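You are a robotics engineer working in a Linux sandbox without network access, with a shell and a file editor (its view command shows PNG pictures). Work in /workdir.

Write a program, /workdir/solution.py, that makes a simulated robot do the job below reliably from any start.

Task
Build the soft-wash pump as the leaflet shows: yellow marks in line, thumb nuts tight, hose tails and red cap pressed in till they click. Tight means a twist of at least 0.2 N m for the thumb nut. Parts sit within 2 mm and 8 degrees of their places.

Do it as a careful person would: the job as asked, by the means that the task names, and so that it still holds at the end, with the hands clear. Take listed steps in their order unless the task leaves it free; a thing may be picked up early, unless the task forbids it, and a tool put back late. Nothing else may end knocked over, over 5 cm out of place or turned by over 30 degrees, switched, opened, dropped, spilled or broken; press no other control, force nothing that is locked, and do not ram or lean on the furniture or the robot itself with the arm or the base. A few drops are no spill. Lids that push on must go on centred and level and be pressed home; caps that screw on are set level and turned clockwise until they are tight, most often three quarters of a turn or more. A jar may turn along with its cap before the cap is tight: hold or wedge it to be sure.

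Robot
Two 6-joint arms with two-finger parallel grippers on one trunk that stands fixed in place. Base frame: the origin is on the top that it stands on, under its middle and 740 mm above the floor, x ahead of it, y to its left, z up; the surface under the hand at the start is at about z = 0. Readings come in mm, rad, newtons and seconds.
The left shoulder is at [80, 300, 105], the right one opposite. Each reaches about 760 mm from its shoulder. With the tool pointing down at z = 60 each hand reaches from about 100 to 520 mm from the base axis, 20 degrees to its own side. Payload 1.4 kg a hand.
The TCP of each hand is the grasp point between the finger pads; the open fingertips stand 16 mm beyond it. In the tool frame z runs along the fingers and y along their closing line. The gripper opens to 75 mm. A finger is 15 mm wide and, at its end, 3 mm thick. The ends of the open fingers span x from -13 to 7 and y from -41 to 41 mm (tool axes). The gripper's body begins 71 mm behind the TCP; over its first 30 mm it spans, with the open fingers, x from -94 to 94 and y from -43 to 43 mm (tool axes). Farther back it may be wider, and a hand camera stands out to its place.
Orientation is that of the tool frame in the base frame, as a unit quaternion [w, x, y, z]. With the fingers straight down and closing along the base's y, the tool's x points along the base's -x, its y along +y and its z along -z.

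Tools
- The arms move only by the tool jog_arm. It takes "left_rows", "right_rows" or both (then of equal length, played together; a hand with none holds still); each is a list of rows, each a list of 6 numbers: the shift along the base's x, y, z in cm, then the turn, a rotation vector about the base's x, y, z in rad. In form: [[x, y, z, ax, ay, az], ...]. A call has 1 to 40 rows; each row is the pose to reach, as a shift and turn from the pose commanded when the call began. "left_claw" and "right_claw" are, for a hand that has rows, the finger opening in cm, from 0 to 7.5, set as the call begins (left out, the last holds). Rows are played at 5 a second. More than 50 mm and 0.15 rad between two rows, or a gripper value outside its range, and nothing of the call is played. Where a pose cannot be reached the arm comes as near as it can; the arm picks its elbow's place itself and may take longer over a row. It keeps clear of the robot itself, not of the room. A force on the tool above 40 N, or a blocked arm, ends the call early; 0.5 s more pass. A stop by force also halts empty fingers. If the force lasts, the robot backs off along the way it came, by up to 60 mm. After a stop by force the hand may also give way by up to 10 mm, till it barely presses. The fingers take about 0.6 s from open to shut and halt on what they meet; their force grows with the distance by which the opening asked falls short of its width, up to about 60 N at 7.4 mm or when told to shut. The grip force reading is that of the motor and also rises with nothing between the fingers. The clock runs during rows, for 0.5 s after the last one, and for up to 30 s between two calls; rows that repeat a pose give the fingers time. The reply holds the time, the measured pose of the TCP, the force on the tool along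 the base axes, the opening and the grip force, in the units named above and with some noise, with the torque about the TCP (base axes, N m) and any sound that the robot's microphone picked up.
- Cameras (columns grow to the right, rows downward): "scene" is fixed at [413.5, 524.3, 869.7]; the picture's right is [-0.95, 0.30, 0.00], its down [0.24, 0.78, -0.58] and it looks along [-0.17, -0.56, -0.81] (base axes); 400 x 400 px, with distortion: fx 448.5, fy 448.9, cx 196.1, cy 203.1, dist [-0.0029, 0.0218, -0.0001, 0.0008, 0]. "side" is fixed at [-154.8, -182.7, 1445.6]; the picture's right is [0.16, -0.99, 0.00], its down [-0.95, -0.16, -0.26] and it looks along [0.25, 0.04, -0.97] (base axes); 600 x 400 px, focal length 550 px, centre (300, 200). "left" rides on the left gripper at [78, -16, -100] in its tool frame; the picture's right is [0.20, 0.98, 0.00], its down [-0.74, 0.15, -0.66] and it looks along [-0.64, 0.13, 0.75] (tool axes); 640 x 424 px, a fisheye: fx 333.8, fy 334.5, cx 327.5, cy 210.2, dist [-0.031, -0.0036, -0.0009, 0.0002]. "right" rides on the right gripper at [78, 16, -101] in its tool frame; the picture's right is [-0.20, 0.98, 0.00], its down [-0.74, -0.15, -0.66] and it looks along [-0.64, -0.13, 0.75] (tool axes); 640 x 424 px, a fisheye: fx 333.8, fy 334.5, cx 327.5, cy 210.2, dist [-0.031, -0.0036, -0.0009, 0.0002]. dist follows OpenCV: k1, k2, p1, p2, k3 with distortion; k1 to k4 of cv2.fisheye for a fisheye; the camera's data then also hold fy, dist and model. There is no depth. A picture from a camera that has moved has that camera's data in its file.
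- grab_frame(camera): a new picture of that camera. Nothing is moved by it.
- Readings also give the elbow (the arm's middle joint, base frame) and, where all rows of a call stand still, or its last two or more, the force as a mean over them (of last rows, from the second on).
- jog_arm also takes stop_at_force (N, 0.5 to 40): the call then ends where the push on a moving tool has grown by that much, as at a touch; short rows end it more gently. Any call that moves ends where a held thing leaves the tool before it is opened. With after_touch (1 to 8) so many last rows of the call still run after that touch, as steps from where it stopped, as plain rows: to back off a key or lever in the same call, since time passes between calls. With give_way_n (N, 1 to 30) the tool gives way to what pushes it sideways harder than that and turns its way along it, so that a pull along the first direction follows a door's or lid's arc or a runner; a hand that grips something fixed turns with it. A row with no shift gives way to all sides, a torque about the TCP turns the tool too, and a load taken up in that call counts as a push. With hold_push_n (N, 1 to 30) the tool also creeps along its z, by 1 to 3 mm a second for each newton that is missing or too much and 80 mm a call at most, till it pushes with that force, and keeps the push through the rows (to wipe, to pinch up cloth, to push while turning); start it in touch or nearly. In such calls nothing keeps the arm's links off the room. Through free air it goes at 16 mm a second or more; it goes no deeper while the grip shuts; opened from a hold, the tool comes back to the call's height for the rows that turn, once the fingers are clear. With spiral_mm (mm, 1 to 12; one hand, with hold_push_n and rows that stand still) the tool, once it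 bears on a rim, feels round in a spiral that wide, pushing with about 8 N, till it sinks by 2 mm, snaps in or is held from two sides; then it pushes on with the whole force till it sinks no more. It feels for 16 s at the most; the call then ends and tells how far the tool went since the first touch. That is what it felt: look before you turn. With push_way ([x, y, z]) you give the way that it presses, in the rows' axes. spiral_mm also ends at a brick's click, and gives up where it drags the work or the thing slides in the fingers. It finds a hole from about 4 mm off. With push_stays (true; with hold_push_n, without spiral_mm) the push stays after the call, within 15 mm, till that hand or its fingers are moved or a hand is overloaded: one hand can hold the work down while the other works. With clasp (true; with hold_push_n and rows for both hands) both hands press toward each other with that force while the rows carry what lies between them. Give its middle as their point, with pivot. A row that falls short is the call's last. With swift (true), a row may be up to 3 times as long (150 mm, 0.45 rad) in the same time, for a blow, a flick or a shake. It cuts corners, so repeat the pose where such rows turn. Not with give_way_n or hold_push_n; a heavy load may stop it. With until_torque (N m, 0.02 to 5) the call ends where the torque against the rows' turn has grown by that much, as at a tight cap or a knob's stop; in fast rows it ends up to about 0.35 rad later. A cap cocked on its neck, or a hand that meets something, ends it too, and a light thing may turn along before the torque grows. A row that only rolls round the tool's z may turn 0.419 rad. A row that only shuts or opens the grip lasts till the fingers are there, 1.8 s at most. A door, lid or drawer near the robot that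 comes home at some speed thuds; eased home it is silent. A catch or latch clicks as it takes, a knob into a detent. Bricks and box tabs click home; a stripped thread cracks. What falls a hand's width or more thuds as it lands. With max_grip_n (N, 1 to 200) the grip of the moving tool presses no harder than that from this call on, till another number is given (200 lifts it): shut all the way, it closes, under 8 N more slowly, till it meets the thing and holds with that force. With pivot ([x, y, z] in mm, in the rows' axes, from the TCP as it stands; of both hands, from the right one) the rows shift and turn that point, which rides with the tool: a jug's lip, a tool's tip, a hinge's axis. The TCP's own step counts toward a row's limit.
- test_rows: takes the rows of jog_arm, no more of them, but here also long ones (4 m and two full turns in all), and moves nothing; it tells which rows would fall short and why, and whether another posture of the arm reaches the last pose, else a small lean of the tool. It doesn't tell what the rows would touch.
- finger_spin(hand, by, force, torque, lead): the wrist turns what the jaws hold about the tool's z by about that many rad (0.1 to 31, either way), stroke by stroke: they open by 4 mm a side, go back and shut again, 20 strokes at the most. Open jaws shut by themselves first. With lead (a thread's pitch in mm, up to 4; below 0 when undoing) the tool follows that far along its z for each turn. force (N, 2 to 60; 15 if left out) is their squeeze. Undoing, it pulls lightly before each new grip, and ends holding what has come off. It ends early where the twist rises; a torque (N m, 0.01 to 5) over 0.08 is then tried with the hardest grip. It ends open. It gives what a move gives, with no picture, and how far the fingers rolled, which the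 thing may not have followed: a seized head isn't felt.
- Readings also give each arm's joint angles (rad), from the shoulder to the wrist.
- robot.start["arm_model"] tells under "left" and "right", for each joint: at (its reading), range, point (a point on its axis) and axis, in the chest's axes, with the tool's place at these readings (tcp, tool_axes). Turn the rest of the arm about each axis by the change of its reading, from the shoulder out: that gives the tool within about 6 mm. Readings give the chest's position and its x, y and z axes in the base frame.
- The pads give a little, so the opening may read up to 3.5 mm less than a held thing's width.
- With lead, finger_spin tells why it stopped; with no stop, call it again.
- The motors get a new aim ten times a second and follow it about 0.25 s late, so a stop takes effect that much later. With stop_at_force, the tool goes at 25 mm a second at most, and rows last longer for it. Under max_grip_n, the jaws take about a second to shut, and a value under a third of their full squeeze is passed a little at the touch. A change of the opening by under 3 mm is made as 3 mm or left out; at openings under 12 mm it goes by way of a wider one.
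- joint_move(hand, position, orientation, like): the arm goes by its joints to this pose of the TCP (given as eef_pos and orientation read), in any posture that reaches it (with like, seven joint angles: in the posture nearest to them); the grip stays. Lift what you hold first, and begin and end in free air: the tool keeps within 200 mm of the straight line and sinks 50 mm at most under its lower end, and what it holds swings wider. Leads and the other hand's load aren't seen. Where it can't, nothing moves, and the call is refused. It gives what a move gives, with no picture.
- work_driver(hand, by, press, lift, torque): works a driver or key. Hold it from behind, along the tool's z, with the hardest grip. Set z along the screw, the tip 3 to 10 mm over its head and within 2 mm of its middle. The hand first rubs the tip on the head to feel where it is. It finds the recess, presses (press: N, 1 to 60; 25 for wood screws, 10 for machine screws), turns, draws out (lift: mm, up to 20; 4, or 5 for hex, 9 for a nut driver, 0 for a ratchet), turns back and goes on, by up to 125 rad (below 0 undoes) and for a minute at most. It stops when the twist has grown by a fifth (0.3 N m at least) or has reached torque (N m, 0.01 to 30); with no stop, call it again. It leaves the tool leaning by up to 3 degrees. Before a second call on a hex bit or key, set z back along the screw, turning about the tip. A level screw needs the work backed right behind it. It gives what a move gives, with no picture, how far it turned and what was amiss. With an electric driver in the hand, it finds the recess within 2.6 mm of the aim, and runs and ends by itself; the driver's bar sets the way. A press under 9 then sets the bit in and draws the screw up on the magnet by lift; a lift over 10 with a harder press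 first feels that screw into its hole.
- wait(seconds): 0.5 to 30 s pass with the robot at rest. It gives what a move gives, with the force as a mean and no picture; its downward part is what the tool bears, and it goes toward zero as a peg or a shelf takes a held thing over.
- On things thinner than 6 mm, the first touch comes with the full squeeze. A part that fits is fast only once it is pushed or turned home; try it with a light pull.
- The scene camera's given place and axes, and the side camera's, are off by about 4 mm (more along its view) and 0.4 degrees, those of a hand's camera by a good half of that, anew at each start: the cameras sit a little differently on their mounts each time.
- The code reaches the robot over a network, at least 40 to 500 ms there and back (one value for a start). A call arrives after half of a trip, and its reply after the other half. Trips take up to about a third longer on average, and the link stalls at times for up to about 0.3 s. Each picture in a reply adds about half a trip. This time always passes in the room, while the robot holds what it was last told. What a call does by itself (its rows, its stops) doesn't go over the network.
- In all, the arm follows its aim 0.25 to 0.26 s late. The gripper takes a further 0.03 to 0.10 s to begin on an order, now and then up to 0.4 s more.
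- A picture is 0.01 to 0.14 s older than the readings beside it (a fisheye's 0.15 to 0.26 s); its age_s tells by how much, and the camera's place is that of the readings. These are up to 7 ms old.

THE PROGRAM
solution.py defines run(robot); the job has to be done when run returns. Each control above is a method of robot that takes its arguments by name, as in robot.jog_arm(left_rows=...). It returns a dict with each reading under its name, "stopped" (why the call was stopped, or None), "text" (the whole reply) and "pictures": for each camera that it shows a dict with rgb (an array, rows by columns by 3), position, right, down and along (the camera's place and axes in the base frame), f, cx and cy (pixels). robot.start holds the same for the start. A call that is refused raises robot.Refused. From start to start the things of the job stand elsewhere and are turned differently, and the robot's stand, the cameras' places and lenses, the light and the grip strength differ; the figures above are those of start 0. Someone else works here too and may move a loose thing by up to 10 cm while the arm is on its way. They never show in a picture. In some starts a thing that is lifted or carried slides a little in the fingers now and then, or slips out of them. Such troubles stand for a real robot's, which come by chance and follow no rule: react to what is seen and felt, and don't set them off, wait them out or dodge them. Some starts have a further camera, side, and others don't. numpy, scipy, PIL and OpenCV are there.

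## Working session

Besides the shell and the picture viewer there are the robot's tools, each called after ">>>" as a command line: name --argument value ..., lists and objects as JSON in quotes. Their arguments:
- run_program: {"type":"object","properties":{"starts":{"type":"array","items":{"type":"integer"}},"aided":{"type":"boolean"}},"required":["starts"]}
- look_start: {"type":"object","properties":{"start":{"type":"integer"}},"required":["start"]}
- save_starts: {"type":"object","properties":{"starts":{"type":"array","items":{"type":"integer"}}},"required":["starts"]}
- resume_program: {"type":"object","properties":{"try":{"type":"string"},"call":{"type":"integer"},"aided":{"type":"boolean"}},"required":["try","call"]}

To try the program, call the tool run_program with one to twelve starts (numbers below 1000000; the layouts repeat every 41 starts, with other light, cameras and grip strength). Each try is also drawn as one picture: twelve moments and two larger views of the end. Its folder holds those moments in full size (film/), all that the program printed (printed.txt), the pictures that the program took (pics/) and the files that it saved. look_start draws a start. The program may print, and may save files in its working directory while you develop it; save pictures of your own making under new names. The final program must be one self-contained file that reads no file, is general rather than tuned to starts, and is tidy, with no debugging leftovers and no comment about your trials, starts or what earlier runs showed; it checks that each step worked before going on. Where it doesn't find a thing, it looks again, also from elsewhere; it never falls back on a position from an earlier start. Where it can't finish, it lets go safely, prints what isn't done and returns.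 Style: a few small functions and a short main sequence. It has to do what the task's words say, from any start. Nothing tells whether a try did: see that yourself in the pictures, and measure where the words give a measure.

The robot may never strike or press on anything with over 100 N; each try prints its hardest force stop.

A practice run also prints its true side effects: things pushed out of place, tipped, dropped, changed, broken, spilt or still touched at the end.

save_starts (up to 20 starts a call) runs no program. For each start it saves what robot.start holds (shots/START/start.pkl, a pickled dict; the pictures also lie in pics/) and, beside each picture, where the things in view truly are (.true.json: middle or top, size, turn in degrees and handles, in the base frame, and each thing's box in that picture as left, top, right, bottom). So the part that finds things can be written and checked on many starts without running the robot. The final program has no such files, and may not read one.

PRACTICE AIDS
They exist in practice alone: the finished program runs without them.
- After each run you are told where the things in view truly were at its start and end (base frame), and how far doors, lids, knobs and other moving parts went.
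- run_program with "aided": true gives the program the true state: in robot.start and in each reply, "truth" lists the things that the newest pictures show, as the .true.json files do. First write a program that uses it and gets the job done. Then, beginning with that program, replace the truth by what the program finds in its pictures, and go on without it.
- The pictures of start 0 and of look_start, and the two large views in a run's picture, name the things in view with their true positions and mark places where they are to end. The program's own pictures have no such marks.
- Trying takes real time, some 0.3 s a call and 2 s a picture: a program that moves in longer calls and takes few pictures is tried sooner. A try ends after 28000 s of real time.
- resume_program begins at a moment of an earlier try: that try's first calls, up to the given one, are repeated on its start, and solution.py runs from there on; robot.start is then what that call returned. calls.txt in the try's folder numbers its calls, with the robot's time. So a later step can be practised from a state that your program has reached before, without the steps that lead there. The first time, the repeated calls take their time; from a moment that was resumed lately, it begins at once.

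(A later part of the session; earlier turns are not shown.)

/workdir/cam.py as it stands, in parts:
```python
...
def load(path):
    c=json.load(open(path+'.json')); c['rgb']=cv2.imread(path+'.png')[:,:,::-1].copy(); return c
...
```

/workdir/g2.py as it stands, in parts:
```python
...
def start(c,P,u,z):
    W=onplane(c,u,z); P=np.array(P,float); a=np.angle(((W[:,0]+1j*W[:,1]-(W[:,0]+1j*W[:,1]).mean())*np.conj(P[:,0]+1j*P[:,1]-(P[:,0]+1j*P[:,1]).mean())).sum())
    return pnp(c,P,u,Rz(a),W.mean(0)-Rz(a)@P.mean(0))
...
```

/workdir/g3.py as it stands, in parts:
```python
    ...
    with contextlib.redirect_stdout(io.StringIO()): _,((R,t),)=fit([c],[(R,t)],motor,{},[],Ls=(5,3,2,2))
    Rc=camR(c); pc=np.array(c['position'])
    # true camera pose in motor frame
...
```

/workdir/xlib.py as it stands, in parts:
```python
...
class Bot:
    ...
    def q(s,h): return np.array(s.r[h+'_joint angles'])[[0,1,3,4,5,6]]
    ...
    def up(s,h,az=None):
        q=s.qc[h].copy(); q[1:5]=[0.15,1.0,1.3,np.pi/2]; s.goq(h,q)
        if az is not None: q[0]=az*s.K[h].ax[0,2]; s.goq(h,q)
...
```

>>> run_program --starts '[0,41,82]'

```text
start 0: the program ran to its end; ended at 436 s after 208 calls; force stops 0; side effects: none; picture: runs/009_start0/film.png
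truly, at the start (base frame, mm): cam bearing middle [169.0, -188.0, 6.0], turned 81.0 degrees; drive housing middle [132.0, -71.0, 10.0], turned -18.0 degrees; diaphragm plate middle [184.0, 131.0, 8.0], turned -32.0 degrees; diaphragm piston middle [439.0, -160.0, 8.0], turned -177.0 degrees; inlet valve middle [90.0, -172.0, 8.0], turned -23.0 degrees; diaphragm piston middle [249.0, -56.0, 8.0], turned -21.0 degrees; inlet valve middle [205.0, -330.0, 8.0], turned 149.0 degrees; diaphragm piston middle [297.0, -492.0, 8.0], turned 52.0 degrees; inlet valve middle [218.0, -169.0, 8.0], turned 17.0 degrees; valve plate middle [419.0, 39.0, 15.0], turned -80.0 degrees; outlet valve middle [290.0, 22.0, 8.0], turned 2.0 degrees; pump cover middle [357.0, 222.0, 22.0], turned 23.0 degrees; thumb nut middle [385.0, -214.0, 13.0], turned -133.0 degrees; thumb nut middle [114.0, -223.0, 13.0], turned 93.0 degrees; thumb nut middle [303.0, -468.0, 13.0], turned -104.0 degrees; hose tail middle [530.0, -379.0, 8.0], turned 0.0 degrees
truly, at the end (base frame, mm): cam bearing middle [169.0, -188.0, 6.0], turned 81.0 degrees; drive housing middle [170.0, 0.0, 10.0], turned -18.0 degrees; diaphragm plate middle [184.0, 131.0, 8.0], turned -32.0 degrees; diaphragm piston middle [439.0, -160.0, 8.0], turned -177.0 degrees; inlet valve middle [90.0, -172.0, 8.0], turned -23.0 degrees; diaphragm piston middle [249.0, -56.0, 8.0], turned -21.0 degrees; inlet valve middle [205.0, -330.0, 8.0], turned 149.0 degrees; diaphragm piston middle [297.0, -492.0, 8.0], turned 52.0 degrees; inlet valve middle [218.0, -169.0, 8.0], turned 17.0 degrees; valve plate middle [419.0, 39.0, 15.0], turned -80.0 degrees; outlet valve middle [290.0, 22.0, 8.0], turned 2.0 degrees; pump cover middle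 [357.0, 222.0, 22.0], turned 23.0 degrees; thumb nut middle [385.0, -214.0, 13.0], turned -133.0 degrees; thumb nut middle [114.0, -223.0, 13.0], turned 93.0 degrees; thumb nut middle [303.0, -468.0, 13.0], turned -104.0 degrees; hose tail middle [530.0, -379.0, 8.0], turned 0.0 degrees

start 41: the program ran to its end; ended at 424 s after 206 calls; force stops 0; side effects: none; picture: runs/009_start41/film.png
truly, at the start (base frame, mm): cam bearing middle [169.0, -188.0, 6.0], turned 81.0 degrees; drive housing middle [132.0, -71.0, 10.0], turned -18.0 degrees; diaphragm plate middle [184.0, 131.0, 8.0], turned -32.0 degrees; diaphragm piston middle [439.0, -160.0, 8.0], turned -177.0 degrees; inlet valve middle [90.0, -172.0, 8.0], turned -23.0 degrees; diaphragm piston middle [249.0, -56.0, 8.0], turned -21.0 degrees; inlet valve middle [205.0, -330.0, 8.0], turned 149.0 degrees; diaphragm piston middle [297.0, -492.0, 8.0], turned 52.0 degrees; inlet valve middle [218.0, -169.0, 8.0], turned 17.0 degrees; valve plate middle [419.0, 39.0, 15.0], turned -80.0 degrees; outlet valve middle [290.0, 22.0, 8.0], turned 2.0 degrees; pump cover middle [357.0, 222.0, 22.0], turned 23.0 degrees; thumb nut middle [385.0, -214.0, 13.0], turned -133.0 degrees; thumb nut middle [114.0, -223.0, 13.0], turned 93.0 degrees; thumb nut middle [303.0, -468.0, 13.0], turned -104.0 degrees; hose tail middle [530.0, -379.0, 8.0], turned 0.0 degrees
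truly, at the end (base frame, mm): cam bearing middle [169.0, -188.0, 6.0], turned 81.0 degrees; drive housing middle [132.0, -71.0, 10.0], turned -18.0 degrees; diaphragm plate middle [184.0, 131.0, 8.0], turned -32.0 degrees; diaphragm piston middle [439.0, -160.0, 8.0], turned -177.0 degrees; inlet valve middle [90.0, -172.0, 8.0], turned -23.0 degrees; diaphragm piston middle [249.0, -56.0, 8.0], turned -21.0 degrees; inlet valve middle [205.0, -330.0, 8.0], turned 149.0 degrees; diaphragm piston middle [297.0, -492.0, 8.0], turned 52.0 degrees; inlet valve middle [218.0, -169.0, 8.0], turned 17.0 degrees; valve plate middle [419.0, 39.0, 15.0], turned -80.0 degrees; outlet valve middle [290.0, 22.0, 8.0], turned 2.0 degrees; pump cover middle [357.0, 222.0, 22.0], turned 23.0 degrees; thumb nut middle [385.0, -214.0, 13.0], turned -133.0 degrees; thumb nut middle [114.0, -223.0, 13.0], turned 93.0 degrees; thumb nut middle [303.0, -468.0, 13.0], turned -104.0 degrees; hose tail middle [530.0, -379.0, 8.0], turned 0.0 degrees
  ! right hand out of reach, approached as far as the arm can: row 11 (row 11: the arm would meet the robot's body; short by 2.0 mm and 0.07 rad)

start 82: the program ran to its end; ended at 420 s after 206 calls; force stops 0; side effects: none; picture: runs/009_start82/film.png
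truly, at the start (base frame, mm): cam bearing middle [169.0, -188.0, 6.0], turned 81.0 degrees; drive housing middle [132.0, -71.0, 10.0], turned -18.0 degrees; diaphragm plate middle [184.0, 131.0, 8.0], turned -32.0 degrees; diaphragm piston middle [439.0, -160.0, 8.0], turned -177.0 degrees; inlet valve middle [90.0, -172.0, 8.0], turned -23.0 degrees; diaphragm piston middle [249.0, -56.0, 8.0], turned -21.0 degrees; inlet valve middle [205.0, -330.0, 8.0], turned 149.0 degrees; diaphragm piston middle [297.0, -492.0, 8.0], turned 52.0 degrees; inlet valve middle [218.0, -169.0, 8.0], turned 17.0 degrees; valve plate middle [419.0, 39.0, 15.0], turned -80.0 degrees; outlet valve middle [290.0, 22.0, 8.0], turned 2.0 degrees; pump cover middle [357.0, 222.0, 22.0], turned 23.0 degrees; thumb nut middle [385.0, -214.0, 13.0], turned -133.0 degrees; thumb nut middle [114.0, -223.0, 13.0], turned 93.0 degrees; thumb nut middle [303.0, -468.0, 13.0], turned -104.0 degrees; hose tail middle [530.0, -379.0, 8.0], turned 0.0 degrees
truly, at the end (base frame, mm): cam bearing middle [169.0, -188.0, 6.0], turned 81.0 degrees; drive housing middle [132.0, -71.0, 10.0], turned -18.0 degrees; diaphragm plate middle [184.0, 131.0, 8.0], turned -32.0 degrees; diaphragm piston middle [439.0, -160.0, 8.0], turned -177.0 degrees; inlet valve middle [90.0, -172.0, 8.0], turned -23.0 degrees; diaphragm piston middle [249.0, -56.0, 8.0], turned -21.0 degrees; inlet valve middle [205.0, -330.0, 8.0], turned 149.0 degrees; diaphragm piston middle [297.0, -492.0, 8.0], turned 52.0 degrees; inlet valve middle [218.0, -169.0, 8.0], turned 17.0 degrees; valve plate middle [419.0, 39.0, 15.0], turned -80.0 degrees; outlet valve middle [290.0, 22.0, 8.0], turned 2.0 degrees; pump cover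 middle [357.0, 222.0, 22.0], turned 23.0 degrees; thumb nut middle [385.0, -214.0, 13.0], turned -133.0 degrees; thumb nut middle [114.0, -223.0, 13.0], turned 93.0 degrees; thumb nut middle [303.0, -468.0, 13.0], turned -104.0 degrees; hose tail middle [530.0, -379.0, 8.0], turned 0.0 degrees
  ! right hand out of reach, approached as far as the arm can: row 11 (row 11: the arm would meet the robot's body; short by 2.0 mm and 0.087 rad)
```

```bash
cd /workdir; cat > g5.py <<'E'
import pickle,cv2,numpy as np
st,LOG=pickle.load(open('runs/009_start41/log.pkl','rb'))
g=[l for l in LOG if l['note']=='grip']; s=[l for l in LOG if l['note']=='self']
f=lambda l:(255*(l['cam']['rgb'][:,:,::-1]/255.)**0.55).astype(np.uint8)
cv2.imwrite('v/a.png',np.vstack([np.hstack([cv2.rotate(f(l),cv2.ROTATE_180) for l in g[:3]]),np.hstack([cv2.rotate(f(l),cv2.ROTATE_180) for l in g[3:]]+[f(s[1])])]))
E
python3 g5.py
```

```text
(no output)
```

View /workdir/v/a.png

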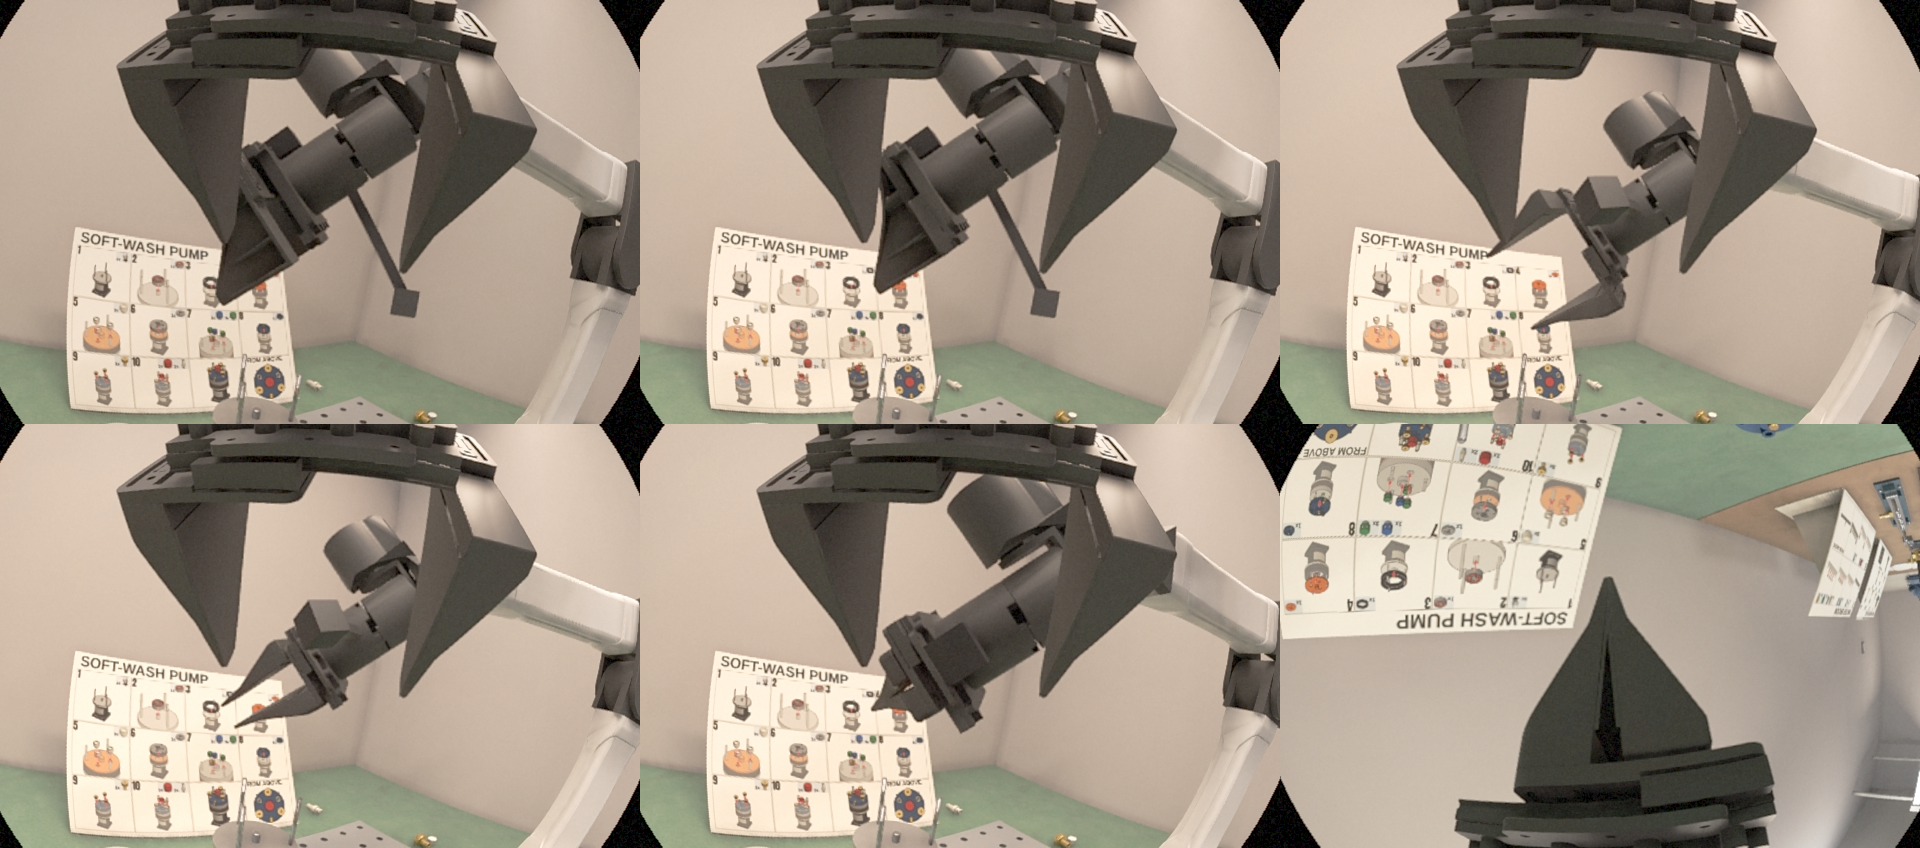

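```bash
mkdir -p /workdir/src; cd /workdir; cat > src/a_base.py <<'E'
"""Builds the soft-wash pump with two soft arms, guided by the hand cameras.

Lengths are in mm, angles in rad. A pose is a 4 x 4 matrix. The frame of a part has its origin in
the middle of the face that goes down in the pump, and z up along its axis.
"""
import itertools

import cv2
import numpy as np
from scipy.optimize import least_squares
from scipy.spatial.transform import Rotation

HANDS = ("left", "right")
UP = np.array([0.0, 0.0, 1.0])
TOOL_DOWN = np.diag([-1.0, 1.0, -1.0])
THIRD = 2 * np.pi / 3


# ---------------------------------------------------------------- geometry

def rot(vector):
    return cv2.Rodrigues(np.array(vector, float))[0]


def rotvec(matrix):
    return Rotation.from_matrix(matrix).as_rotvec()


def pose(turn=None, place=(0, 0, 0)):
    out = np.eye(4)
    out[:3, :3] = np.eye(3) if turn is None else turn
    out[:3, 3] = place
    return out


def inv(frame):
    return pose(frame[:3, :3].T, -frame[:3, 3] @ frame[:3, :3])


def apply(frame, points):
    return np.asarray(points, float) @ frame[:3, :3].T + frame[:3, 3]


def shifted(frame, by):
    return pose(frame[:3, :3], frame[:3, 3] + by)


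def twisted(frame, twist):
    """The frame shifted by twist[:3] and turned about its own origin by twist[3:]."""
    return pose(rot(twist[3:]) @ frame[:3, :3], frame[:3, 3] + twist[:3])


def between(start, end):
    return np.r_[end[:3, 3] - start[:3, 3], rotvec(end[:3, :3] @ start[:3, :3].T)]


def turned(frame, vector, about):
    return pose(rot(vector), about) @ shifted(frame, -np.asarray(about, float))


def unit(vector):
    return vector / (np.linalg.norm(vector, axis=-1, keepdims=True) + 1e-12)


def polar(radius, angle, height=0.0):
    return np.array([radius * np.cos(angle), radius * np.sin(angle), height])


def heading(vector):
    return np.arctan2(vector[1], vector[0])


def wrap(angle, period=2 * np.pi):
    return (angle + period / 2) % period - period / 2


def standing(place, yaw=0.0):
    return pose(rot(UP * yaw), place)


def aligned(frame, axis):
    """The frame turned the shortest way about its origin so that its z lies along the axis."""
    cross = np.cross(frame[:3, 2], axis)
    angle = np.arctan2(np.linalg.norm(cross), frame[:3, 2] @ axis)
    way = unit(cross) if np.linalg.norm(cross) > 1e-9 else frame[:3, 0]
    return twisted(frame, np.r_[0, 0, 0, way * angle])


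def lean(frame):
    return np.arccos(np.clip(frame[2, 2], -1, 1))

E
cat > src/b_shapes.py <<'E'

# ---------------------------------------------------------------- the parts

class Shape:
    """A body made of upright cylinders (x, y, low, high, radius) with round holes (x, y, height, radius)."""

    def __init__(self, solids, holes=(), bore=0.0):
        self.solids = np.array(solids, float)
        self.bore = bore
        self.radius = (np.hypot(*self.solids[:, :2].T) + self.solids[:, 4]).max()
        self.height = self.solids[:, 3].max()
        rims = [(x, y, z, r) for x, y, low, high, r in solids for z in (low, high)] + list(holes)
        points, tangents = [], []
        for x, y, z, r in rims:
            angles = np.linspace(0, 2 * np.pi, int(12 + 2 * r), endpoint=False)
            points += [polar(r, a, z) + (x, y, 0) for a in angles]
            tangents += [polar(1, a + np.pi / 2) for a in angles]
        self.rims, self.tangents = np.array(points), np.array(tangents)

    def edges(self, eye):
        """Points and directions of the rims and of the outline seen from the eye."""
        points, tangents = [self.rims], [self.tangents]
        for x, y, low, high, r in self.solids:
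            away = eye[:2] - (x, y)
            spread = np.arccos(min(1.0, r / (np.hypot(*away) + 1e-6)))
            count = int(2 + (high - low) / 2)
            rise = np.outer(low + (high - low) * (np.arange(count) + 0.5) / count, UP)
            for side in (-1, 1):
                points.append(polar(r, heading(away) + side * spread) + (x, y, 0) + rise)
                tangents.append(np.tile(UP, (count, 1)))
        return np.vstack(points), np.vstack(tangents)

    def hides(self, eye, points, skin=0.35):
        """Which of the points lie behind or inside the body, seen from the eye."""
        x, y, low, high, r = self.solids.T
        way = points - eye
        way[:, 2] = np.where(np.abs(way[:, 2]) < 1e-6, 1e-6, way[:, 2])
        square = (way[:, :2] ** 2).sum(1)[:, None] + 1e-9
        middle = -(way[:, :1] * (eye[0] - x) + way[:, 1:2] * (eye[1] - y)) / square
        miss = ((eye[0] - x) ** 2 + (eye[1] - y) ** 2) / square - middle ** 2
        half = np.sqrt(np.maximum((r - skin) ** 2 / square - miss, 0))
        ends = (low + skin - eye[2]) / way[:, 2:], (high - skin - eye[2]) / way[:, 2:]
        enter = np.maximum(np.maximum(middle - half, np.minimum(*ends)), 0)
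        leave = np.minimum(np.minimum(middle + half, np.maximum(*ends)), 1)
        hit = enter < leave
        if self.bore:
            free = np.sqrt(np.maximum((self.bore + skin) ** 2 / square - miss, 0))
            hit &= (enter < middle - free) | (leave > middle + free)
        return hit.any(1)

    def distance(self, points):
        x, y, low, high, r = self.solids.T
        out = np.hypot(points[..., :1] - x, points[..., 1:2] - y)
        out = np.maximum(out - r, self.bore - out) if self.bore else out - r
        over = np.maximum(points[..., 2:] - high, low - points[..., 2:])
        return (np.hypot(np.maximum(out, 0), np.maximum(over, 0)) + np.minimum(np.maximum(out, over), 0)).min(-1)


def ring(radius, first, *rest, count=3):
    return [(*polar(radius, first + k * THIRD)[:2], *rest) for k in range(count)]


def stack(*steps):
    """Cylinders on one axis, from (height, radius) pairs going up."""
    tops = np.cumsum([height for height, _ in steps])
    return [(0, 0, top - height, top, radius) for top, (height, radius) in zip(tops, steps)]


STUD_CIRCLE, STUD_TOP = 43.0, 70.5
SHAPES = {
    "motor": Shape([(0, 0, -10, 0, 52), (0, 0, 0, 12.5, 4.9)] + ring(STUD_CIRCLE, 0, 0, STUD_TOP, 2.6)),
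    "housing": Shape(stack((20, 52)), ring(STUD_CIRCLE, 0, 20, 3.25) + [(0, 0, 20, 34), (0, 0, 0, 34)], bore=34),
    "diaphragm": Shape(stack((6, 52), (10, 7.9)), ring(STUD_CIRCLE, 0, 6, 3.3) + ring(25, THIRD / 2, 6, 5.85)),
    "plate": Shape(stack((20, 52), (10, 10.9)),
                   ring(STUD_CIRCLE, 0, 20, 3.3) + ring(25, THIRD / 2, 20, 6.25) + [(0, 0, 30, 6.4)]),
    "cover": Shape(stack((20, 52), (16, 19), (8, 6.9)) + ring(37, -THIRD / 2, 20, 30.5, 9.9, count=2),
                   ring(STUD_CIRCLE, 0, 20, 3.3) + ring(37, -THIRD / 2, 30.5, 5.8, count=2)),
}

E
cat > src/c_vision.py <<'E'

# ---------------------------------------------------------------- pictures

class Shot:
    """A picture of a hand camera, with the pose from which it was taken."""

    def __init__(self, picture):
        self.rgb = cv2.GaussianBlur(picture["rgb"].astype(np.float32), (0, 0), 0.7)
        self.focal = np.array([picture["f"], picture["fy"]])
        self.centre = np.array([picture["cx"], picture["cy"]])
        self.bend = np.r_[np.array(picture["dist"])[::-1], 1.0]
        axes = np.array([picture["right"], picture["down"], picture["along"]]).T
        self.read = pose(Rotation.from_matrix(axes).as_matrix(), picture["position"])
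        self.frame = self.read
        self.masked = np.zeros(self.rgb.shape[:2], bool)

    def project(self, points):
        local = apply(inv(self.frame), np.atleast_2d(points))
        angle = np.arctan2(np.hypot(local[:, 0], local[:, 1]), local[:, 2])
        angle = np.minimum(angle, 1.5)
        return unit(local[:, :2]) * (angle * np.polyval(self.bend, angle ** 2))[:, None] * self.focal + self.centre

    def rays(self, pixels):
        flat = (np.atleast_2d(pixels) - self.centre) / self.focal
        angle = size = np.hypot(flat[:, 0], flat[:, 1])
        for _ in range(6):
            angle = size / np.polyval(self.bend, angle ** 2)
        return np.c_[unit(flat) * np.sin(angle)[:, None], np.cos(angle)] @ self.frame[:3, :3].T

    def on_level(self, pixels, height):
        rays = self.rays(pixels)
        return self.frame[:3, 3] + rays * ((height - self.frame[2, 3]) / np.minimum(rays[:, 2:], -1e-3))

    def shows(self, pixels):
        rows, columns = self.masked.shape
        column, row = np.round(pixels).astype(int).T
        inside = (column > 2) & (column < columns - 3) & (row > 2) & (row < rows - 3)
        inside &= np.hypot(*((pixels - self.centre) / self.focal).T) < 0.97
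        return inside & ~self.masked[row.clip(0, rows - 1), column.clip(0, columns - 1)]

    def sample(self, pixels, image=None):
        pixels = pixels.astype(np.float32)
        return cv2.remap(self.rgb if image is None else image, pixels[..., 0], pixels[..., 1], cv2.INTER_CUBIC,
                         borderMode=cv2.BORDER_REPLICATE)

    def outline(self, bodies, others=()):
        """The edges of the bodies that are in view: their points, pixels and normals in the picture."""
        eye = self.frame[:3, 3]
        found = [(frame, *shape.edges(apply(inv(frame), eye))) for shape, frame in bodies]
        points = np.vstack([apply(frame, p) for frame, p, _ in found])
        tangents = np.vstack([t @ frame[:3, :3].T for frame, _, t in found])
        pixels = self.project(points)
        seen = self.shows(pixels)
        for group, skin in ((bodies, 0.35), (others, -1.5)):
            for shape, frame in group:
                seen[seen] = ~shape.hides(apply(inv(frame), eye), apply(inv(frame), points[seen]), skin)
        along = unit(self.project(points[seen] + 0.1 * tangents[seen]) - pixels[seen])
        return points[seen], pixels[seen], along[:, ::-1] * (-1, 1)

    def nearest_edges(self, pixels, normals, reach):
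        """Along each normal, the offset to the most likely edge and how strong that edge is."""
        steps = np.arange(-reach - 1, reach + 1.01, 0.5)
        line = pixels[:, None] + steps[:, None] * normals[:, None]
        side = (normals[:, ::-1] * (-1, 1))[:, None]
        profile = sum(self.sample(line + k * side) for k in (-1.2, 0, 1.2)) / 3
        slope = np.linalg.norm(profile[:, 2:] - profile[:, :-2], axis=2)
        before, at, after = slope[:, :-2], slope[:, 1:-1], slope[:, 2:]
        merit = ((at > before) & (at >= after)) * np.minimum(at, 20) * np.exp(-(steps[2:-2] / reach) ** 2)
        best = np.arange(len(pixels)), merit.argmax(1)
        fine = 0.25 * (before - after)[best] / np.minimum((before + after - 2 * at)[best], -1e-6)
        return steps[2:-2][best[1]] + fine.clip(-0.25, 0.25), at[best] * (merit[best] > 0)

    def best_shift(self, pixels, normals, reach, slack=3):
        """The shift of an outline at which it meets the most edges that run its way, and its score."""
        low = np.floor(pixels.min(0)).astype(int) - reach - 4
        size = np.ceil(pixels.max(0)).astype(int) + reach + 5 - low
        window = cv2.warpAffine(self.rgb, np.c_[np.eye(2), -low], tuple(size), borderMode=cv2.BORDER_REPLICATE)
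        dx, dy = (cv2.Sobel(window, -1, *order, scale=0.125) for order in ((1, 0), (0, 1)))
        xx, xy, yy = (dx * dx).sum(2), (dx * dy).sum(2), (dy * dy).sum(2)
        strength, way = np.sqrt(xx + yy), 0.5 * np.arctan2(2 * xy, xx - yy)
        strength = strength / (strength + 4)
        bins = np.round(np.arctan2(normals[:, 1], normals[:, 0]) * 12 / np.pi).astype(int) % 12
        total = np.zeros((2 * reach + 1,) * 2, np.float32)
        for k in np.unique(bins):
            match = strength * np.cos(way - k * np.pi / 12) ** 8
            match = cv2.blur(cv2.dilate(match, np.ones((slack, slack))), (3, 3))
            for column, row in np.round(pixels[bins == k] - low).astype(int):
                total += match[row - reach:row + reach + 1, column - reach:column + reach + 1]
        row, column = np.unravel_index(total.argmax(), total.shape)
        return np.array([column - reach, row - reach]), total.max() / len(pixels)


class Fit:
    """A pose found in pictures, what they tell about it, and the share of edges that were met."""

    def __init__(self, frame, information, share, count):
        self.frame, self.information, self.share, self.count = frame, information, share, count


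def fit_edges(shots, bodies, frame, spread, reaches=(6, 4, 3, 2, 2), others=(), guess=None):
    """Moves the frame, in which the bodies are given, till their edges lie on those of the pictures.

    spread is how far the frame may be from the guess: six standard deviations or an information matrix.
    """
    guess = frame if guess is None else guess
    prior = spread if np.ndim(spread) == 2 else np.diag(np.array(spread, float) ** -2)
    for reach in reaches:
        rows, offsets, strengths = [], [], []
        for shot in shots:
            points, pixels, normals = shot.outline([(shape, frame @ at) for shape, at in bodies], others)
            if len(points):
                offset, strength = shot.nearest_edges(pixels, normals, reach)
                slope = np.stack([((shot.project(points + 0.1 * e) - pixels) * normals).sum(1) * 10
                                  for e in np.eye(3)], 1)
                rows.append(np.c_[slope, np.cross(points - frame[:3, 3], slope)])
                offsets.append(offset)
                strengths.append(strength)
        if sum(map(len, offsets)) < 8:
            return Fit(frame, np.zeros((6, 6)), 0.0, 0)
        rows, offsets, strengths = np.vstack(rows), np.concatenate(offsets), np.concatenate(strengths)
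        step, pull = np.zeros(6), prior @ between(frame, guess)
        for soft in (1.0, 0.6, 0.35, 0.25, 0.25):
            misses = offsets - rows @ step
            weights = np.clip((strengths - 2) / 8, 0, 1) / (1 + (misses / (soft * reach)) ** 2) ** 2
            information = rows.T @ (rows * weights[:, None])
            step = np.linalg.solve(information + prior, rows.T @ (weights * offsets) + pull)
        frame = twisted(frame, step)
    return Fit(frame, information, np.mean((np.abs(misses) < 0.9) & (strengths > 2.5)), len(misses))


def search_edges(shot, bodies, frame, reach, others=(), slack=3):
    """The frame swung about the camera to where the bodies' edges match best, and the score there."""
    _, pixels, normals = shot.outline([(shape, frame @ at) for shape, at in bodies], others)
    if len(pixels) < 8:
        return frame, 0.0
    shift, score = shot.best_shift(pixels, normals, reach, slack)
    old, new = shot.rays([pixels.mean(0), pixels.mean(0) + shift])
    return turned(frame, np.cross(old, new), shot.frame[:3, 3]), score

E
cat > dev.py <<'E'
import glob,pickle,json,sys
exec(''.join(open(f).read() for f in sorted(glob.glob('/workdir/src/[a-y]_*.py'))))
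np.set_printoptions(suppress=True,linewidth=200,precision=2)
def draw(shot,bodies,others=(),crop=None,sc=2,text='',at=None):
    _,px,_=shot.outline(bodies,others) if bodies else (0,np.zeros((0,2)),0)
    im=(255*(shot.rgb[:,:,::-1].clip(0,255)/255.)**0.65).astype(np.uint8); im[shot.masked]=im[shot.masked]*0.8+(0,0,40)
    if crop:
        m=at if at is not None else ((px.min(0)+px.max(0))/2 if len(px) else np.array([320,150])); M=np.array([[sc,0,crop/2*sc-sc*m[0]],[0,sc,crop/2*sc-sc*m[1]]]); size=(int(crop*sc),)*2
    else: M=np.array([[sc,0,0],[0,sc,0.]]); size=(int(640*sc),int(424*sc))
    im=cv2.warpAffine(im,M,size,flags=cv2.INTER_CUBIC)
    for u in px@M[:,:2].T+M[:,2]: cv2.circle(im,tuple(np.round(u).astype(int)),0 if sc<1.5 else 1,(255,255,0),-1)
    cv2.putText(im,text,(3,12),0,0.42,(0,255,255),1); return im
def sheet(ims,cols,name='a'):
    ims=list(ims)
    while len(ims)%cols: ims.append(ims[0]*0)
    cv2.imwrite(f'/workdir/v/{name}.png',np.vstack([np.hstack(ims[i:i+cols]) for i in range(0,len(ims),cols)]))
E
cat > c1.py <<'E'
from dev import *
from kin import Kin
import time
OBJ={'motor':('motor',standing((356,-110,102),-0.04)),'housing':('housing',standing((132,-71,0),np.radians(72))),'dia':('diaphragm',standing((184,131,0),np.radians(58))),
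 'vplate':('plate',standing((419,39,0),np.radians(10))),'cover':('cover',standing((357,222,0),np.radians(113)))}
out={}
for s in (0,41,82):
    st,LOG=pickle.load(open(f'runs/009_start{s}/log.pkl','rb')); ims=[]; obs=[]
    for l in LOG:
        if l['note'] not in OBJ: continue
        n,F=OBJ[l['note']]; sh=Shot(l['cam']); B=[(SHAPES[n],np.eye(4))]; t=time.time(); best=None
        for dz in (-10,0,10):
          for dy in (-.06,0,.06):
            F1,sc=search_edges(sh,B,twisted(F,np.r_[0,0,dz,0,0,dy]),45,slack=5)
            f=fit_edges([sh],B,F1,[10,10,10,.1,.1,.1],(8,8,6,4,3,2,2))
            if best is None or f.share>best.share: best=f
        f=best; ims.append(draw(sh,[(SHAPES[n],f.frame)],crop=230,sc=1,text=f'{f.share:.2f} {f.count}'))
        obs.append(dict(h=l['h'],name=l['note'],read=sh.read,rel=inv(sh.read)@f.frame,info=f.information,share=f.share,count=f.count,q=l['q'],frame=f.frame))
    out[s]=(st['arm_model'],obs,{h:Shot(st['pictures'][h]).read for h in HANDS}); sheet(ims,8,f'c{s}'); print(s,np.array([o['share'] for o in obs]))
pickle.dump(out,open('c1.pkl','wb'))
E
time python3 c1.py
```

```text
0 [0.78 0.81 0.73 0.81 0.8  0.81 0.78 0.81 0.8  0.77 0.74 0.7  0.82 0.75 0.12 0.22 0.17 0.19 0.82 0.82 0.86 0.79 0.78 0.83 0.76 0.72 0.77 0.8  0.76 0.69 0.82 0.8  0.82 0.83 0.76 0.74 0.88 0.83 0.86
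 0.86 0.83 0.79 0.8  0.79 0.92 0.92 0.93 0.89 0.33 0.3  0.33 0.32]
41 [0.81 0.88 0.79 0.84 0.86 0.89 0.79 0.85 0.84 0.8  0.82 0.81 0.84 0.8  0.95 0.95 0.83 0.87 0.86 0.84 0.81 0.84 0.84 0.78 0.76 0.82 0.86 0.81 0.79 0.84 0.8  0.84 0.86 0.81 0.83 0.87 0.88 0.86 0.85
 0.85 0.85 0.86 0.84 0.9  0.91 0.92 0.9  0.93 0.95 0.98 0.94]
82 [0.79 0.84 0.76 0.8  0.8  0.81 0.82 0.81 0.76 0.77 0.78 0.77 0.86 0.77 0.96 0.95 0.85 0.85 0.84 0.85 0.79 0.82 0.78 0.77 0.71 0.76 0.8  0.77 0.75 0.82 0.8  0.83 0.81 0.76 0.78 0.9  0.87 0.86 0.87
 0.83 0.84 0.82 0.82 0.89 0.93 0.92 0.95 0.97 0.95 0.97 0.96]
real	1m54.821s
user	1m52.457s
sys	0m0.427s
```

View /workdir/v/c41.png

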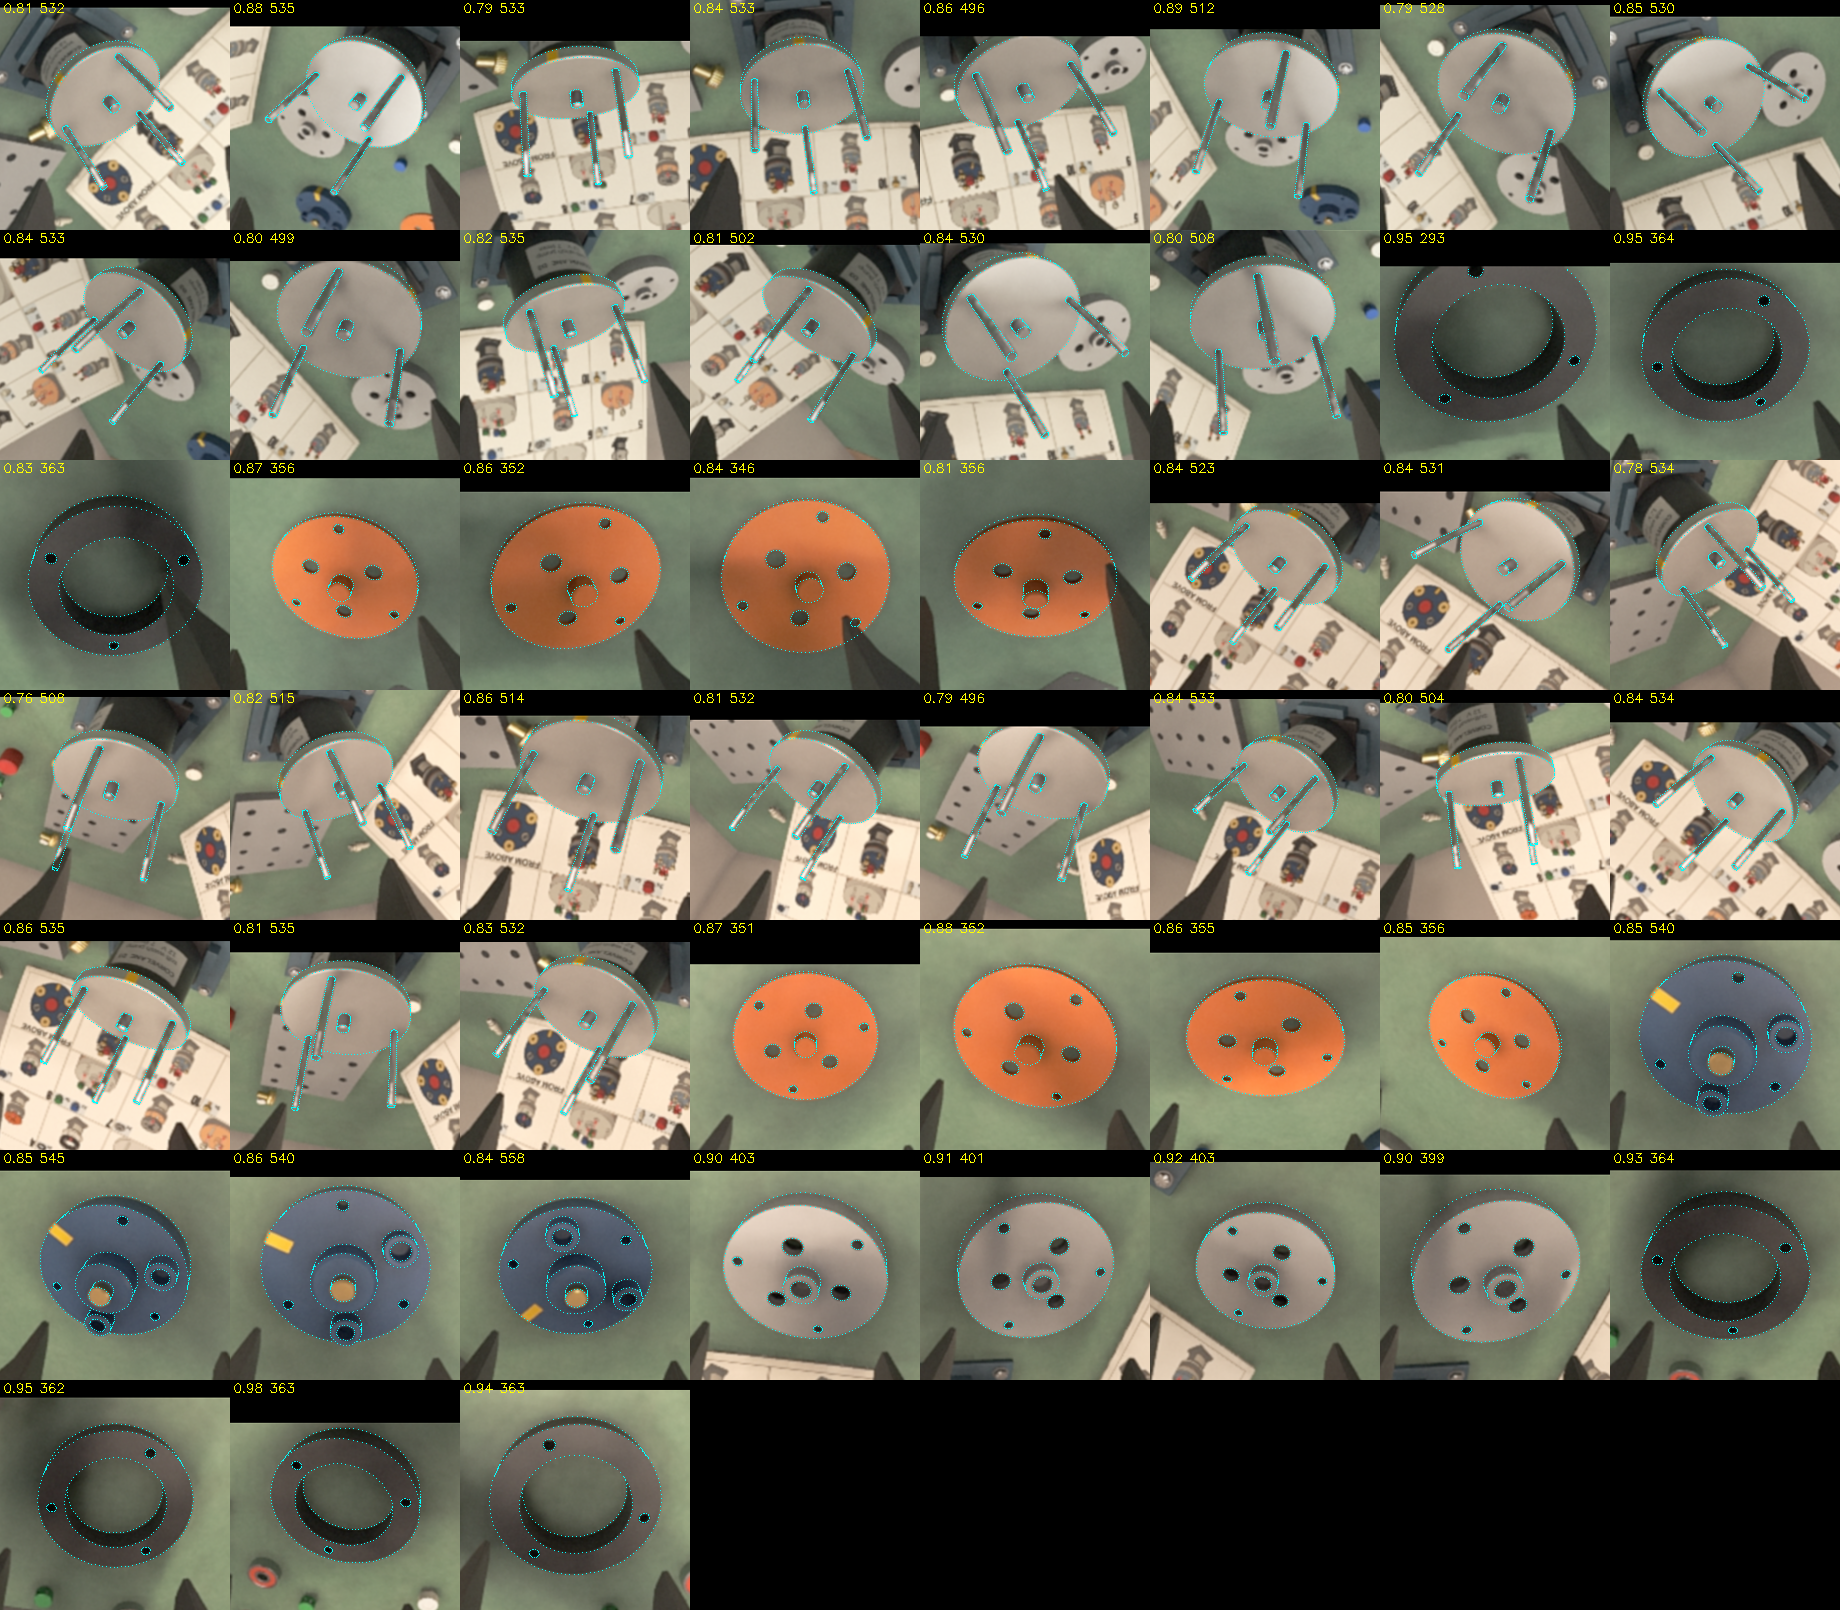

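```bash
cd /workdir; cat > src/d_chain.py <<'E'

# ---------------------------------------------------------------- kinematics

def spins(axis, angles):
    """Turns about the x, y or z axis (0, 1, 2), one for each angle."""
    out = np.zeros(np.shape(angles) + (3, 3))
    i, j = (axis + 1) % 3, (axis + 2) % 3
    out[..., axis, axis] = 1
    out[..., i, i] = out[..., j, j] = np.cos(angles)
    out[..., j, i] = np.sin(angles)
    out[..., i, j] = -out[..., j, i]
    return out


class Chain:
    """The six joints of an arm. All angles are zero with the arm straight up, and count about z, y, y, y, x, z."""

    AXES = (2, 1, 1, 1, 0, 2)

    def __init__(self, model, chest):
        used = [0, 1, 3, 4, 5, 6]
        at, ranges, points, axes = (np.array(model[key], float)[used] for key in ("at", "range", "point", "axis"))
        zero = np.array([0, 0, 0, 0, np.pi / 2, 0])
        moved, joints, signs = np.eye(4), [], []
        for k in range(6):
            joints.append(apply(moved, points[k]) + chest)
            signs.append(np.sign((moved[:3, :3] @ axes[k])[self.AXES[k]]))
            moved = moved @ turned(np.eye(4), unit(axes[k]) * (zero[k] - at[k]), points[k])
        self.limits = np.sort((ranges - zero[:, None]) * np.array(signs)[:, None], axis=1)
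        self.base = joints[0] * (1, 1, 0)
        wrist = np.array([joints[5][0], self.base[1], joints[4][2]])
        path = [self.base, *joints[1:4], wrist, wrist, apply(moved, model["tcp"]) + chest]
        self.links = np.diff(path, axis=0) * (1, 0, 1)

    def joints(self, angles):
        """The turn of the tool, and the places of the base, shoulder, elbow, wrist (three) and tool."""
        angles = np.asarray(angles)
        turn, places = np.eye(3), [np.broadcast_to(self.base, angles.shape[:-1] + (3,))]
        for k, axis in enumerate(self.AXES):
            turn = turn @ spins(axis, angles[..., k])
            places.append(places[-1] + turn @ self.links[k])
        return turn, np.stack(places, -2)

    def forward(self, angles):
        turn, places = self.joints(angles)
        out = np.zeros(turn.shape[:-2] + (4, 4))
        out[..., :3, :3], out[..., :3, 3], out[..., 3, 3] = turn, places[..., -1, :], 1
        return out

    def inverse(self, frames):
        """The angles for tool poses; out of reach, the elbow's lies beyond its limit."""
        wrist = frames[..., :3, 3] - frames[..., :3, :3] @ self.links[5] - self.base
        swing = np.arctan2(wrist[..., 1], wrist[..., 0])
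        local = spins(2, -swing) @ frames[..., :3, :3]
        pitch = np.arctan2(local[..., 0, 2], local[..., 2, 2]) % (2 * np.pi)
        side = -np.arcsin(np.clip(local[..., 1, 2], -1, 1))
        roll = np.arctan2(local[..., 1, 0], local[..., 1, 1])
        out = np.hypot(wrist[..., 0], wrist[..., 1]) - self.links[0, 0] - self.links[3, 2] * np.sin(pitch)
        rise = wrist[..., 2] - self.links[0, 2] - self.links[3, 2] * np.cos(pitch)
        upper, fore = np.linalg.norm(self.links[1:3], axis=1)
        bend = np.arccos(np.clip((out ** 2 + rise ** 2 - upper ** 2 - fore ** 2) / (2 * upper * fore), -1, 1))
        shoulder = np.arctan2(out, rise) - np.arctan2(fore * np.sin(bend), upper + fore * np.cos(bend))
        elbow = np.where(bend > 0, bend - np.arctan2(self.links[2, 0], self.links[2, 2]), -1.0)
        return np.stack([swing, shoulder, elbow, pitch - shoulder - elbow, side, roll], -1)

    def room(self, angles):
        """How far the joint that is nearest to a limit is from it; a straight elbow counts as a limit."""
        low = np.maximum(self.limits[:, 0], [-9, -9, 0.45, -9, -9, -9])
        return np.minimum(angles - low, self.limits[:, 1] - angles).min(-1)

E
cat > c2.py <<'E'
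from dev import *
D=pickle.load(open('c1.pkl','rb'))
TR={'motor':(356,-110,102,-0.04),'housing':(132,-71,0,np.radians(72)),'dia':(184,131,0,np.radians(58)),'vplate':(419,39,0,np.radians(10)),'cover':(357,222,0,np.radians(113))}
def levers(C,q):
    R,P=C.joints(q); com=P[4]+R@[0,0,60.]
    ay=spins(2,q[0])@[0,1,0.]; ax=spins(2,q[0])@spins(1,q[1:4].sum())@[1,0,0.]
    t=lambda a,p,c:np.cross(c-p,-UP)@a
    return np.array([0,t(ay,P[1],com)/400+0.8*t(ay,P[1],P[3])/400+0.8*t(ay,P[1],P[2])/400,t(ay,P[2],com)/300+0.8*t(ay,P[2],P[3])/300,t(ay,P[3],com)/130,t(ax,P[4],com)/60,t(R[:,2],P[4],P[6])/44])
for s,(am,obs,st) in D.items():
    C={h:Chain(am[h],np.array([0,0,105.])) for h in HANDS}
    mount={h:inv(pose(np.array(am[h]['tool_axes']).T,np.array(am[h]['tcp'])+[0,0,105]))@st[h] for h in HANDS}
    if s==0: print(C['left'].links,C['left'].limits,mount['left'],mount['right'],sep='\n')
    obs=[o for o in obs if o['share']>0.6]
    for o in obs:
        o['a']=C[o['h']].inverse(o['read']@inv(mount[o['h']])); o['lev']=levers(C[o['h']],o['a'])
    for use in ('o','oc','ocg','ocgb','ocgbs'):
        names=list(TR)
        def unpack(x): return {h:x[30*i:30*i+30] for i,h in enumerate(HANDS)},{n:x[60+4*i:64+4*i] for i,n in enumerate(names)}
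        def errs(x):
            A,O=unpack(x); E=[]
            for o in obs:
                a=A[o['h']]; q=o['a']+a[:6]+('g' in use)*a[12:18]*o['lev']+('s' in use)*a[24:30]*(o['a']-[0,.7,1,1.2,0,0])
                T=C[o['h']].forward(q)@twisted(mount[o['h']],a[6:12]*('c' in use))
                if 'b' in use: T=turned(shifted(T,a[18:21]),a[21:24],C[o['h']].base)
                v=np.array(TR[o['name']])+O[o['name']]
                E.append(between(standing(v[:3],v[3]),T@o['rel']))
            return np.array(E)
        pri=np.r_[np.tile(np.r_[[.06]*6,[2]*3,[.005]*3,[.02]*6,[3]*3,[.01]*3,[.02]*6],2),[30,30,10,.1],np.tile([.4,.4,.05,.005],4)]
        x=least_squares(lambda x:np.r_[(errs(x)/[.7,.7,.7,.006,.006,.006]).ravel(),x/pri],np.zeros(80),x_scale=pri,loss='soft_l1').x
        E=errs(x); hs=np.array([o['h'] for o in obs])
        print(s,use.ljust(6),*[(E[hs==h].std(0)*[1,1,1,57,57,57]) for h in HANDS],'motor',np.array(TR['motor'])+x[60:64])
        if use in('ocg',):
            for h,a in unpack(x)[0].items(): print('     ',h,'off',a[:6]*1000,'cam',a[6:12]*[1,1,1,1000,1000,1000],'sag',a[12:18]*1000)
E
time python3 c2.py
```

```text
[[ 20.    -0.   105.  ]
 [ -0.04   0.   264.05]
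 [-60.01  -0.   245.02]
 [  0.02   0.    74.03]
 [  0.     0.     0.  ]
 [ 43.99  -0.   166.3 ]]
[[-3.02  2.58]
 [-1.54  2.06]
 [ 0.03  3.05]
 [-1.54  1.54]
 [-1.54  1.54]
 [-2.06  2.06]]
[[   0.2    -0.74   -0.64   77.79]
 [   0.98    0.15    0.13  -15.92]
 [  -0.     -0.66    0.75 -101.63]
 [   0.      0.      0.      1.  ]]
[[ -0.2   -0.74  -0.64  77.88]
 [  0.98  -0.15  -0.13  15.1 ]
 [ -0.    -0.66   0.75 -99.74]
 [  0.     0.     0.     1.  ]]
0 o      [1.4  2.28 0.93 0.57 0.41 0.19] [1.61 1.44 1.9  0.45 0.28 0.28] motor [ 353.05 -120.89  100.65   -0.01]
0 oc     [0.69 0.9  0.96 0.57 0.4  0.2 ] [1.57 1.05 1.93 0.44 0.42 0.28] motor [ 353.81 -120.7   101.34   -0.01]
0 ocg    [0.69 0.76 0.82 0.58 0.39 0.19] [1.5  0.89 1.41 0.39 0.42 0.28] motor [ 355.7  -120.46  102.64   -0.01]
      left off [-15.03  -2.47 -36.21  -9.76  -9.72 -41.97] cam [-2.97 -0.57  3.92 -2.98 -0.7   0.34] sag [ -0.     3.68  24.44 -22.13   7.08   0.74]
      right off [ -13.03   39.65 -167.19   67.56   30.73  -49.63] cam [-1.07  1.45  3.87  7.15 -1.16 -1.29] sag [ -0.    -1.58  81.39 -14.    -2.08  -1.38]
0 ocgb   [0.43 0.59 0.52 0.44 0.34 0.18] [0.42 0.4  0.36 0.27 0.2  0.24] motor [ 356.39 -114.83  101.78    0.  ]
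0 ocgbs  [0.43 0.58 0.52 0.44 0.34 0.18] [0.41 0.4  0.3  0.25 0.2  0.24] motor [ 356.51 -115.09  101.92    0.  ]
41 o      [1.84 1.52 1.7  0.4  0.33 0.22] [2.89 3.32 2.49 0.44 0.22 0.32] motor [ 352.33 -123.74  101.38   -0.02]
41 oc     [0.62 0.95 1.39 0.43 0.26 0.24] [1.61 1.   1.76 0.43 0.25 0.31] motor [ 352.94 -122.72  100.21   -0.01]
41 ocg    [0.69 0.85 1.26 0.44 0.22 0.23] [1.77 0.93 1.64 0.36 0.3  0.33] motor [ 355.26 -122.08  101.25   -0.01]
      left off [-18.29  -1.3  -49.92  -5.15 -13.02 -36.45] cam [ 2.96 -1.   -1.11 -6.6  -0.07  0.3 ] sag [ -0.     4.47  30.5  -21.07   8.2    2.72]
      right off [ -18.08   28.52 -117.24   53.92   36.1   -53.22] cam [-5.21 -1.02  3.52  1.09 -0.52  0.21] sag [  0.    -2.09  64.17 -17.44  -4.74  -3.14]
41 ocgb   [0.4  0.48 0.41 0.3  0.15 0.21] [0.45 0.33 0.49 0.13 0.16 0.21] motor [ 355.41 -114.99  101.72    0.  ]
41 ocgbs  [0.4  0.47 0.42 0.3  0.15 0.21] [0.44 0.34 0.42 0.12 0.16 0.2 ] motor [ 355.48 -115.34  101.91    0.  ]
82 o      [1.48 2.48 1.31 0.33 0.31 0.24] [2.89 2.24 1.99 0.5  0.42 0.3 ] motor [ 351.73 -124.01  100.17   -0.02]
82 oc     [0.73 1.04 1.34 0.37 0.37 0.23] [1.34 1.11 1.57 0.49 0.3  0.26] motor [ 352.5  -122.98   99.96   -0.01]
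82 ocg    [0.72 0.84 1.33 0.4  0.26 0.21] [1.59 1.06 1.4  0.43 0.33 0.29] motor [ 355.17 -122.23  100.96   -0.02]
      left off [-20.58  -5.71 -51.21 -10.41 -14.   -35.79] cam [-2.82  0.91 -0.43 -1.78 -1.03 -0.68] sag [  0.     5.79  34.9  -24.26   9.81   4.44]
      right off [ -19.36   31.8  -111.54   49.68   35.74  -51.25] cam [-3.82 -0.66  2.71 -3.31 -3.11  0.02] sag [ -0.    -2.38  61.21 -14.98  -9.13  -3.69]
82 ocgb   [0.51 0.55 0.69 0.2  0.22 0.18] [0.55 0.44 0.46 0.16 0.16 0.17] motor [ 356.19 -115.19  101.74    0.  ]
82 ocgbs  [0.5  0.53 0.65 0.22 0.19 0.18] [0.52 0.47 0.42 0.14 0.17 0.16] motor [ 356.25 -115.53  102.11   -0.  ]
real	2m29.179s
user	2m51.701s
sys	0m0.191s
```

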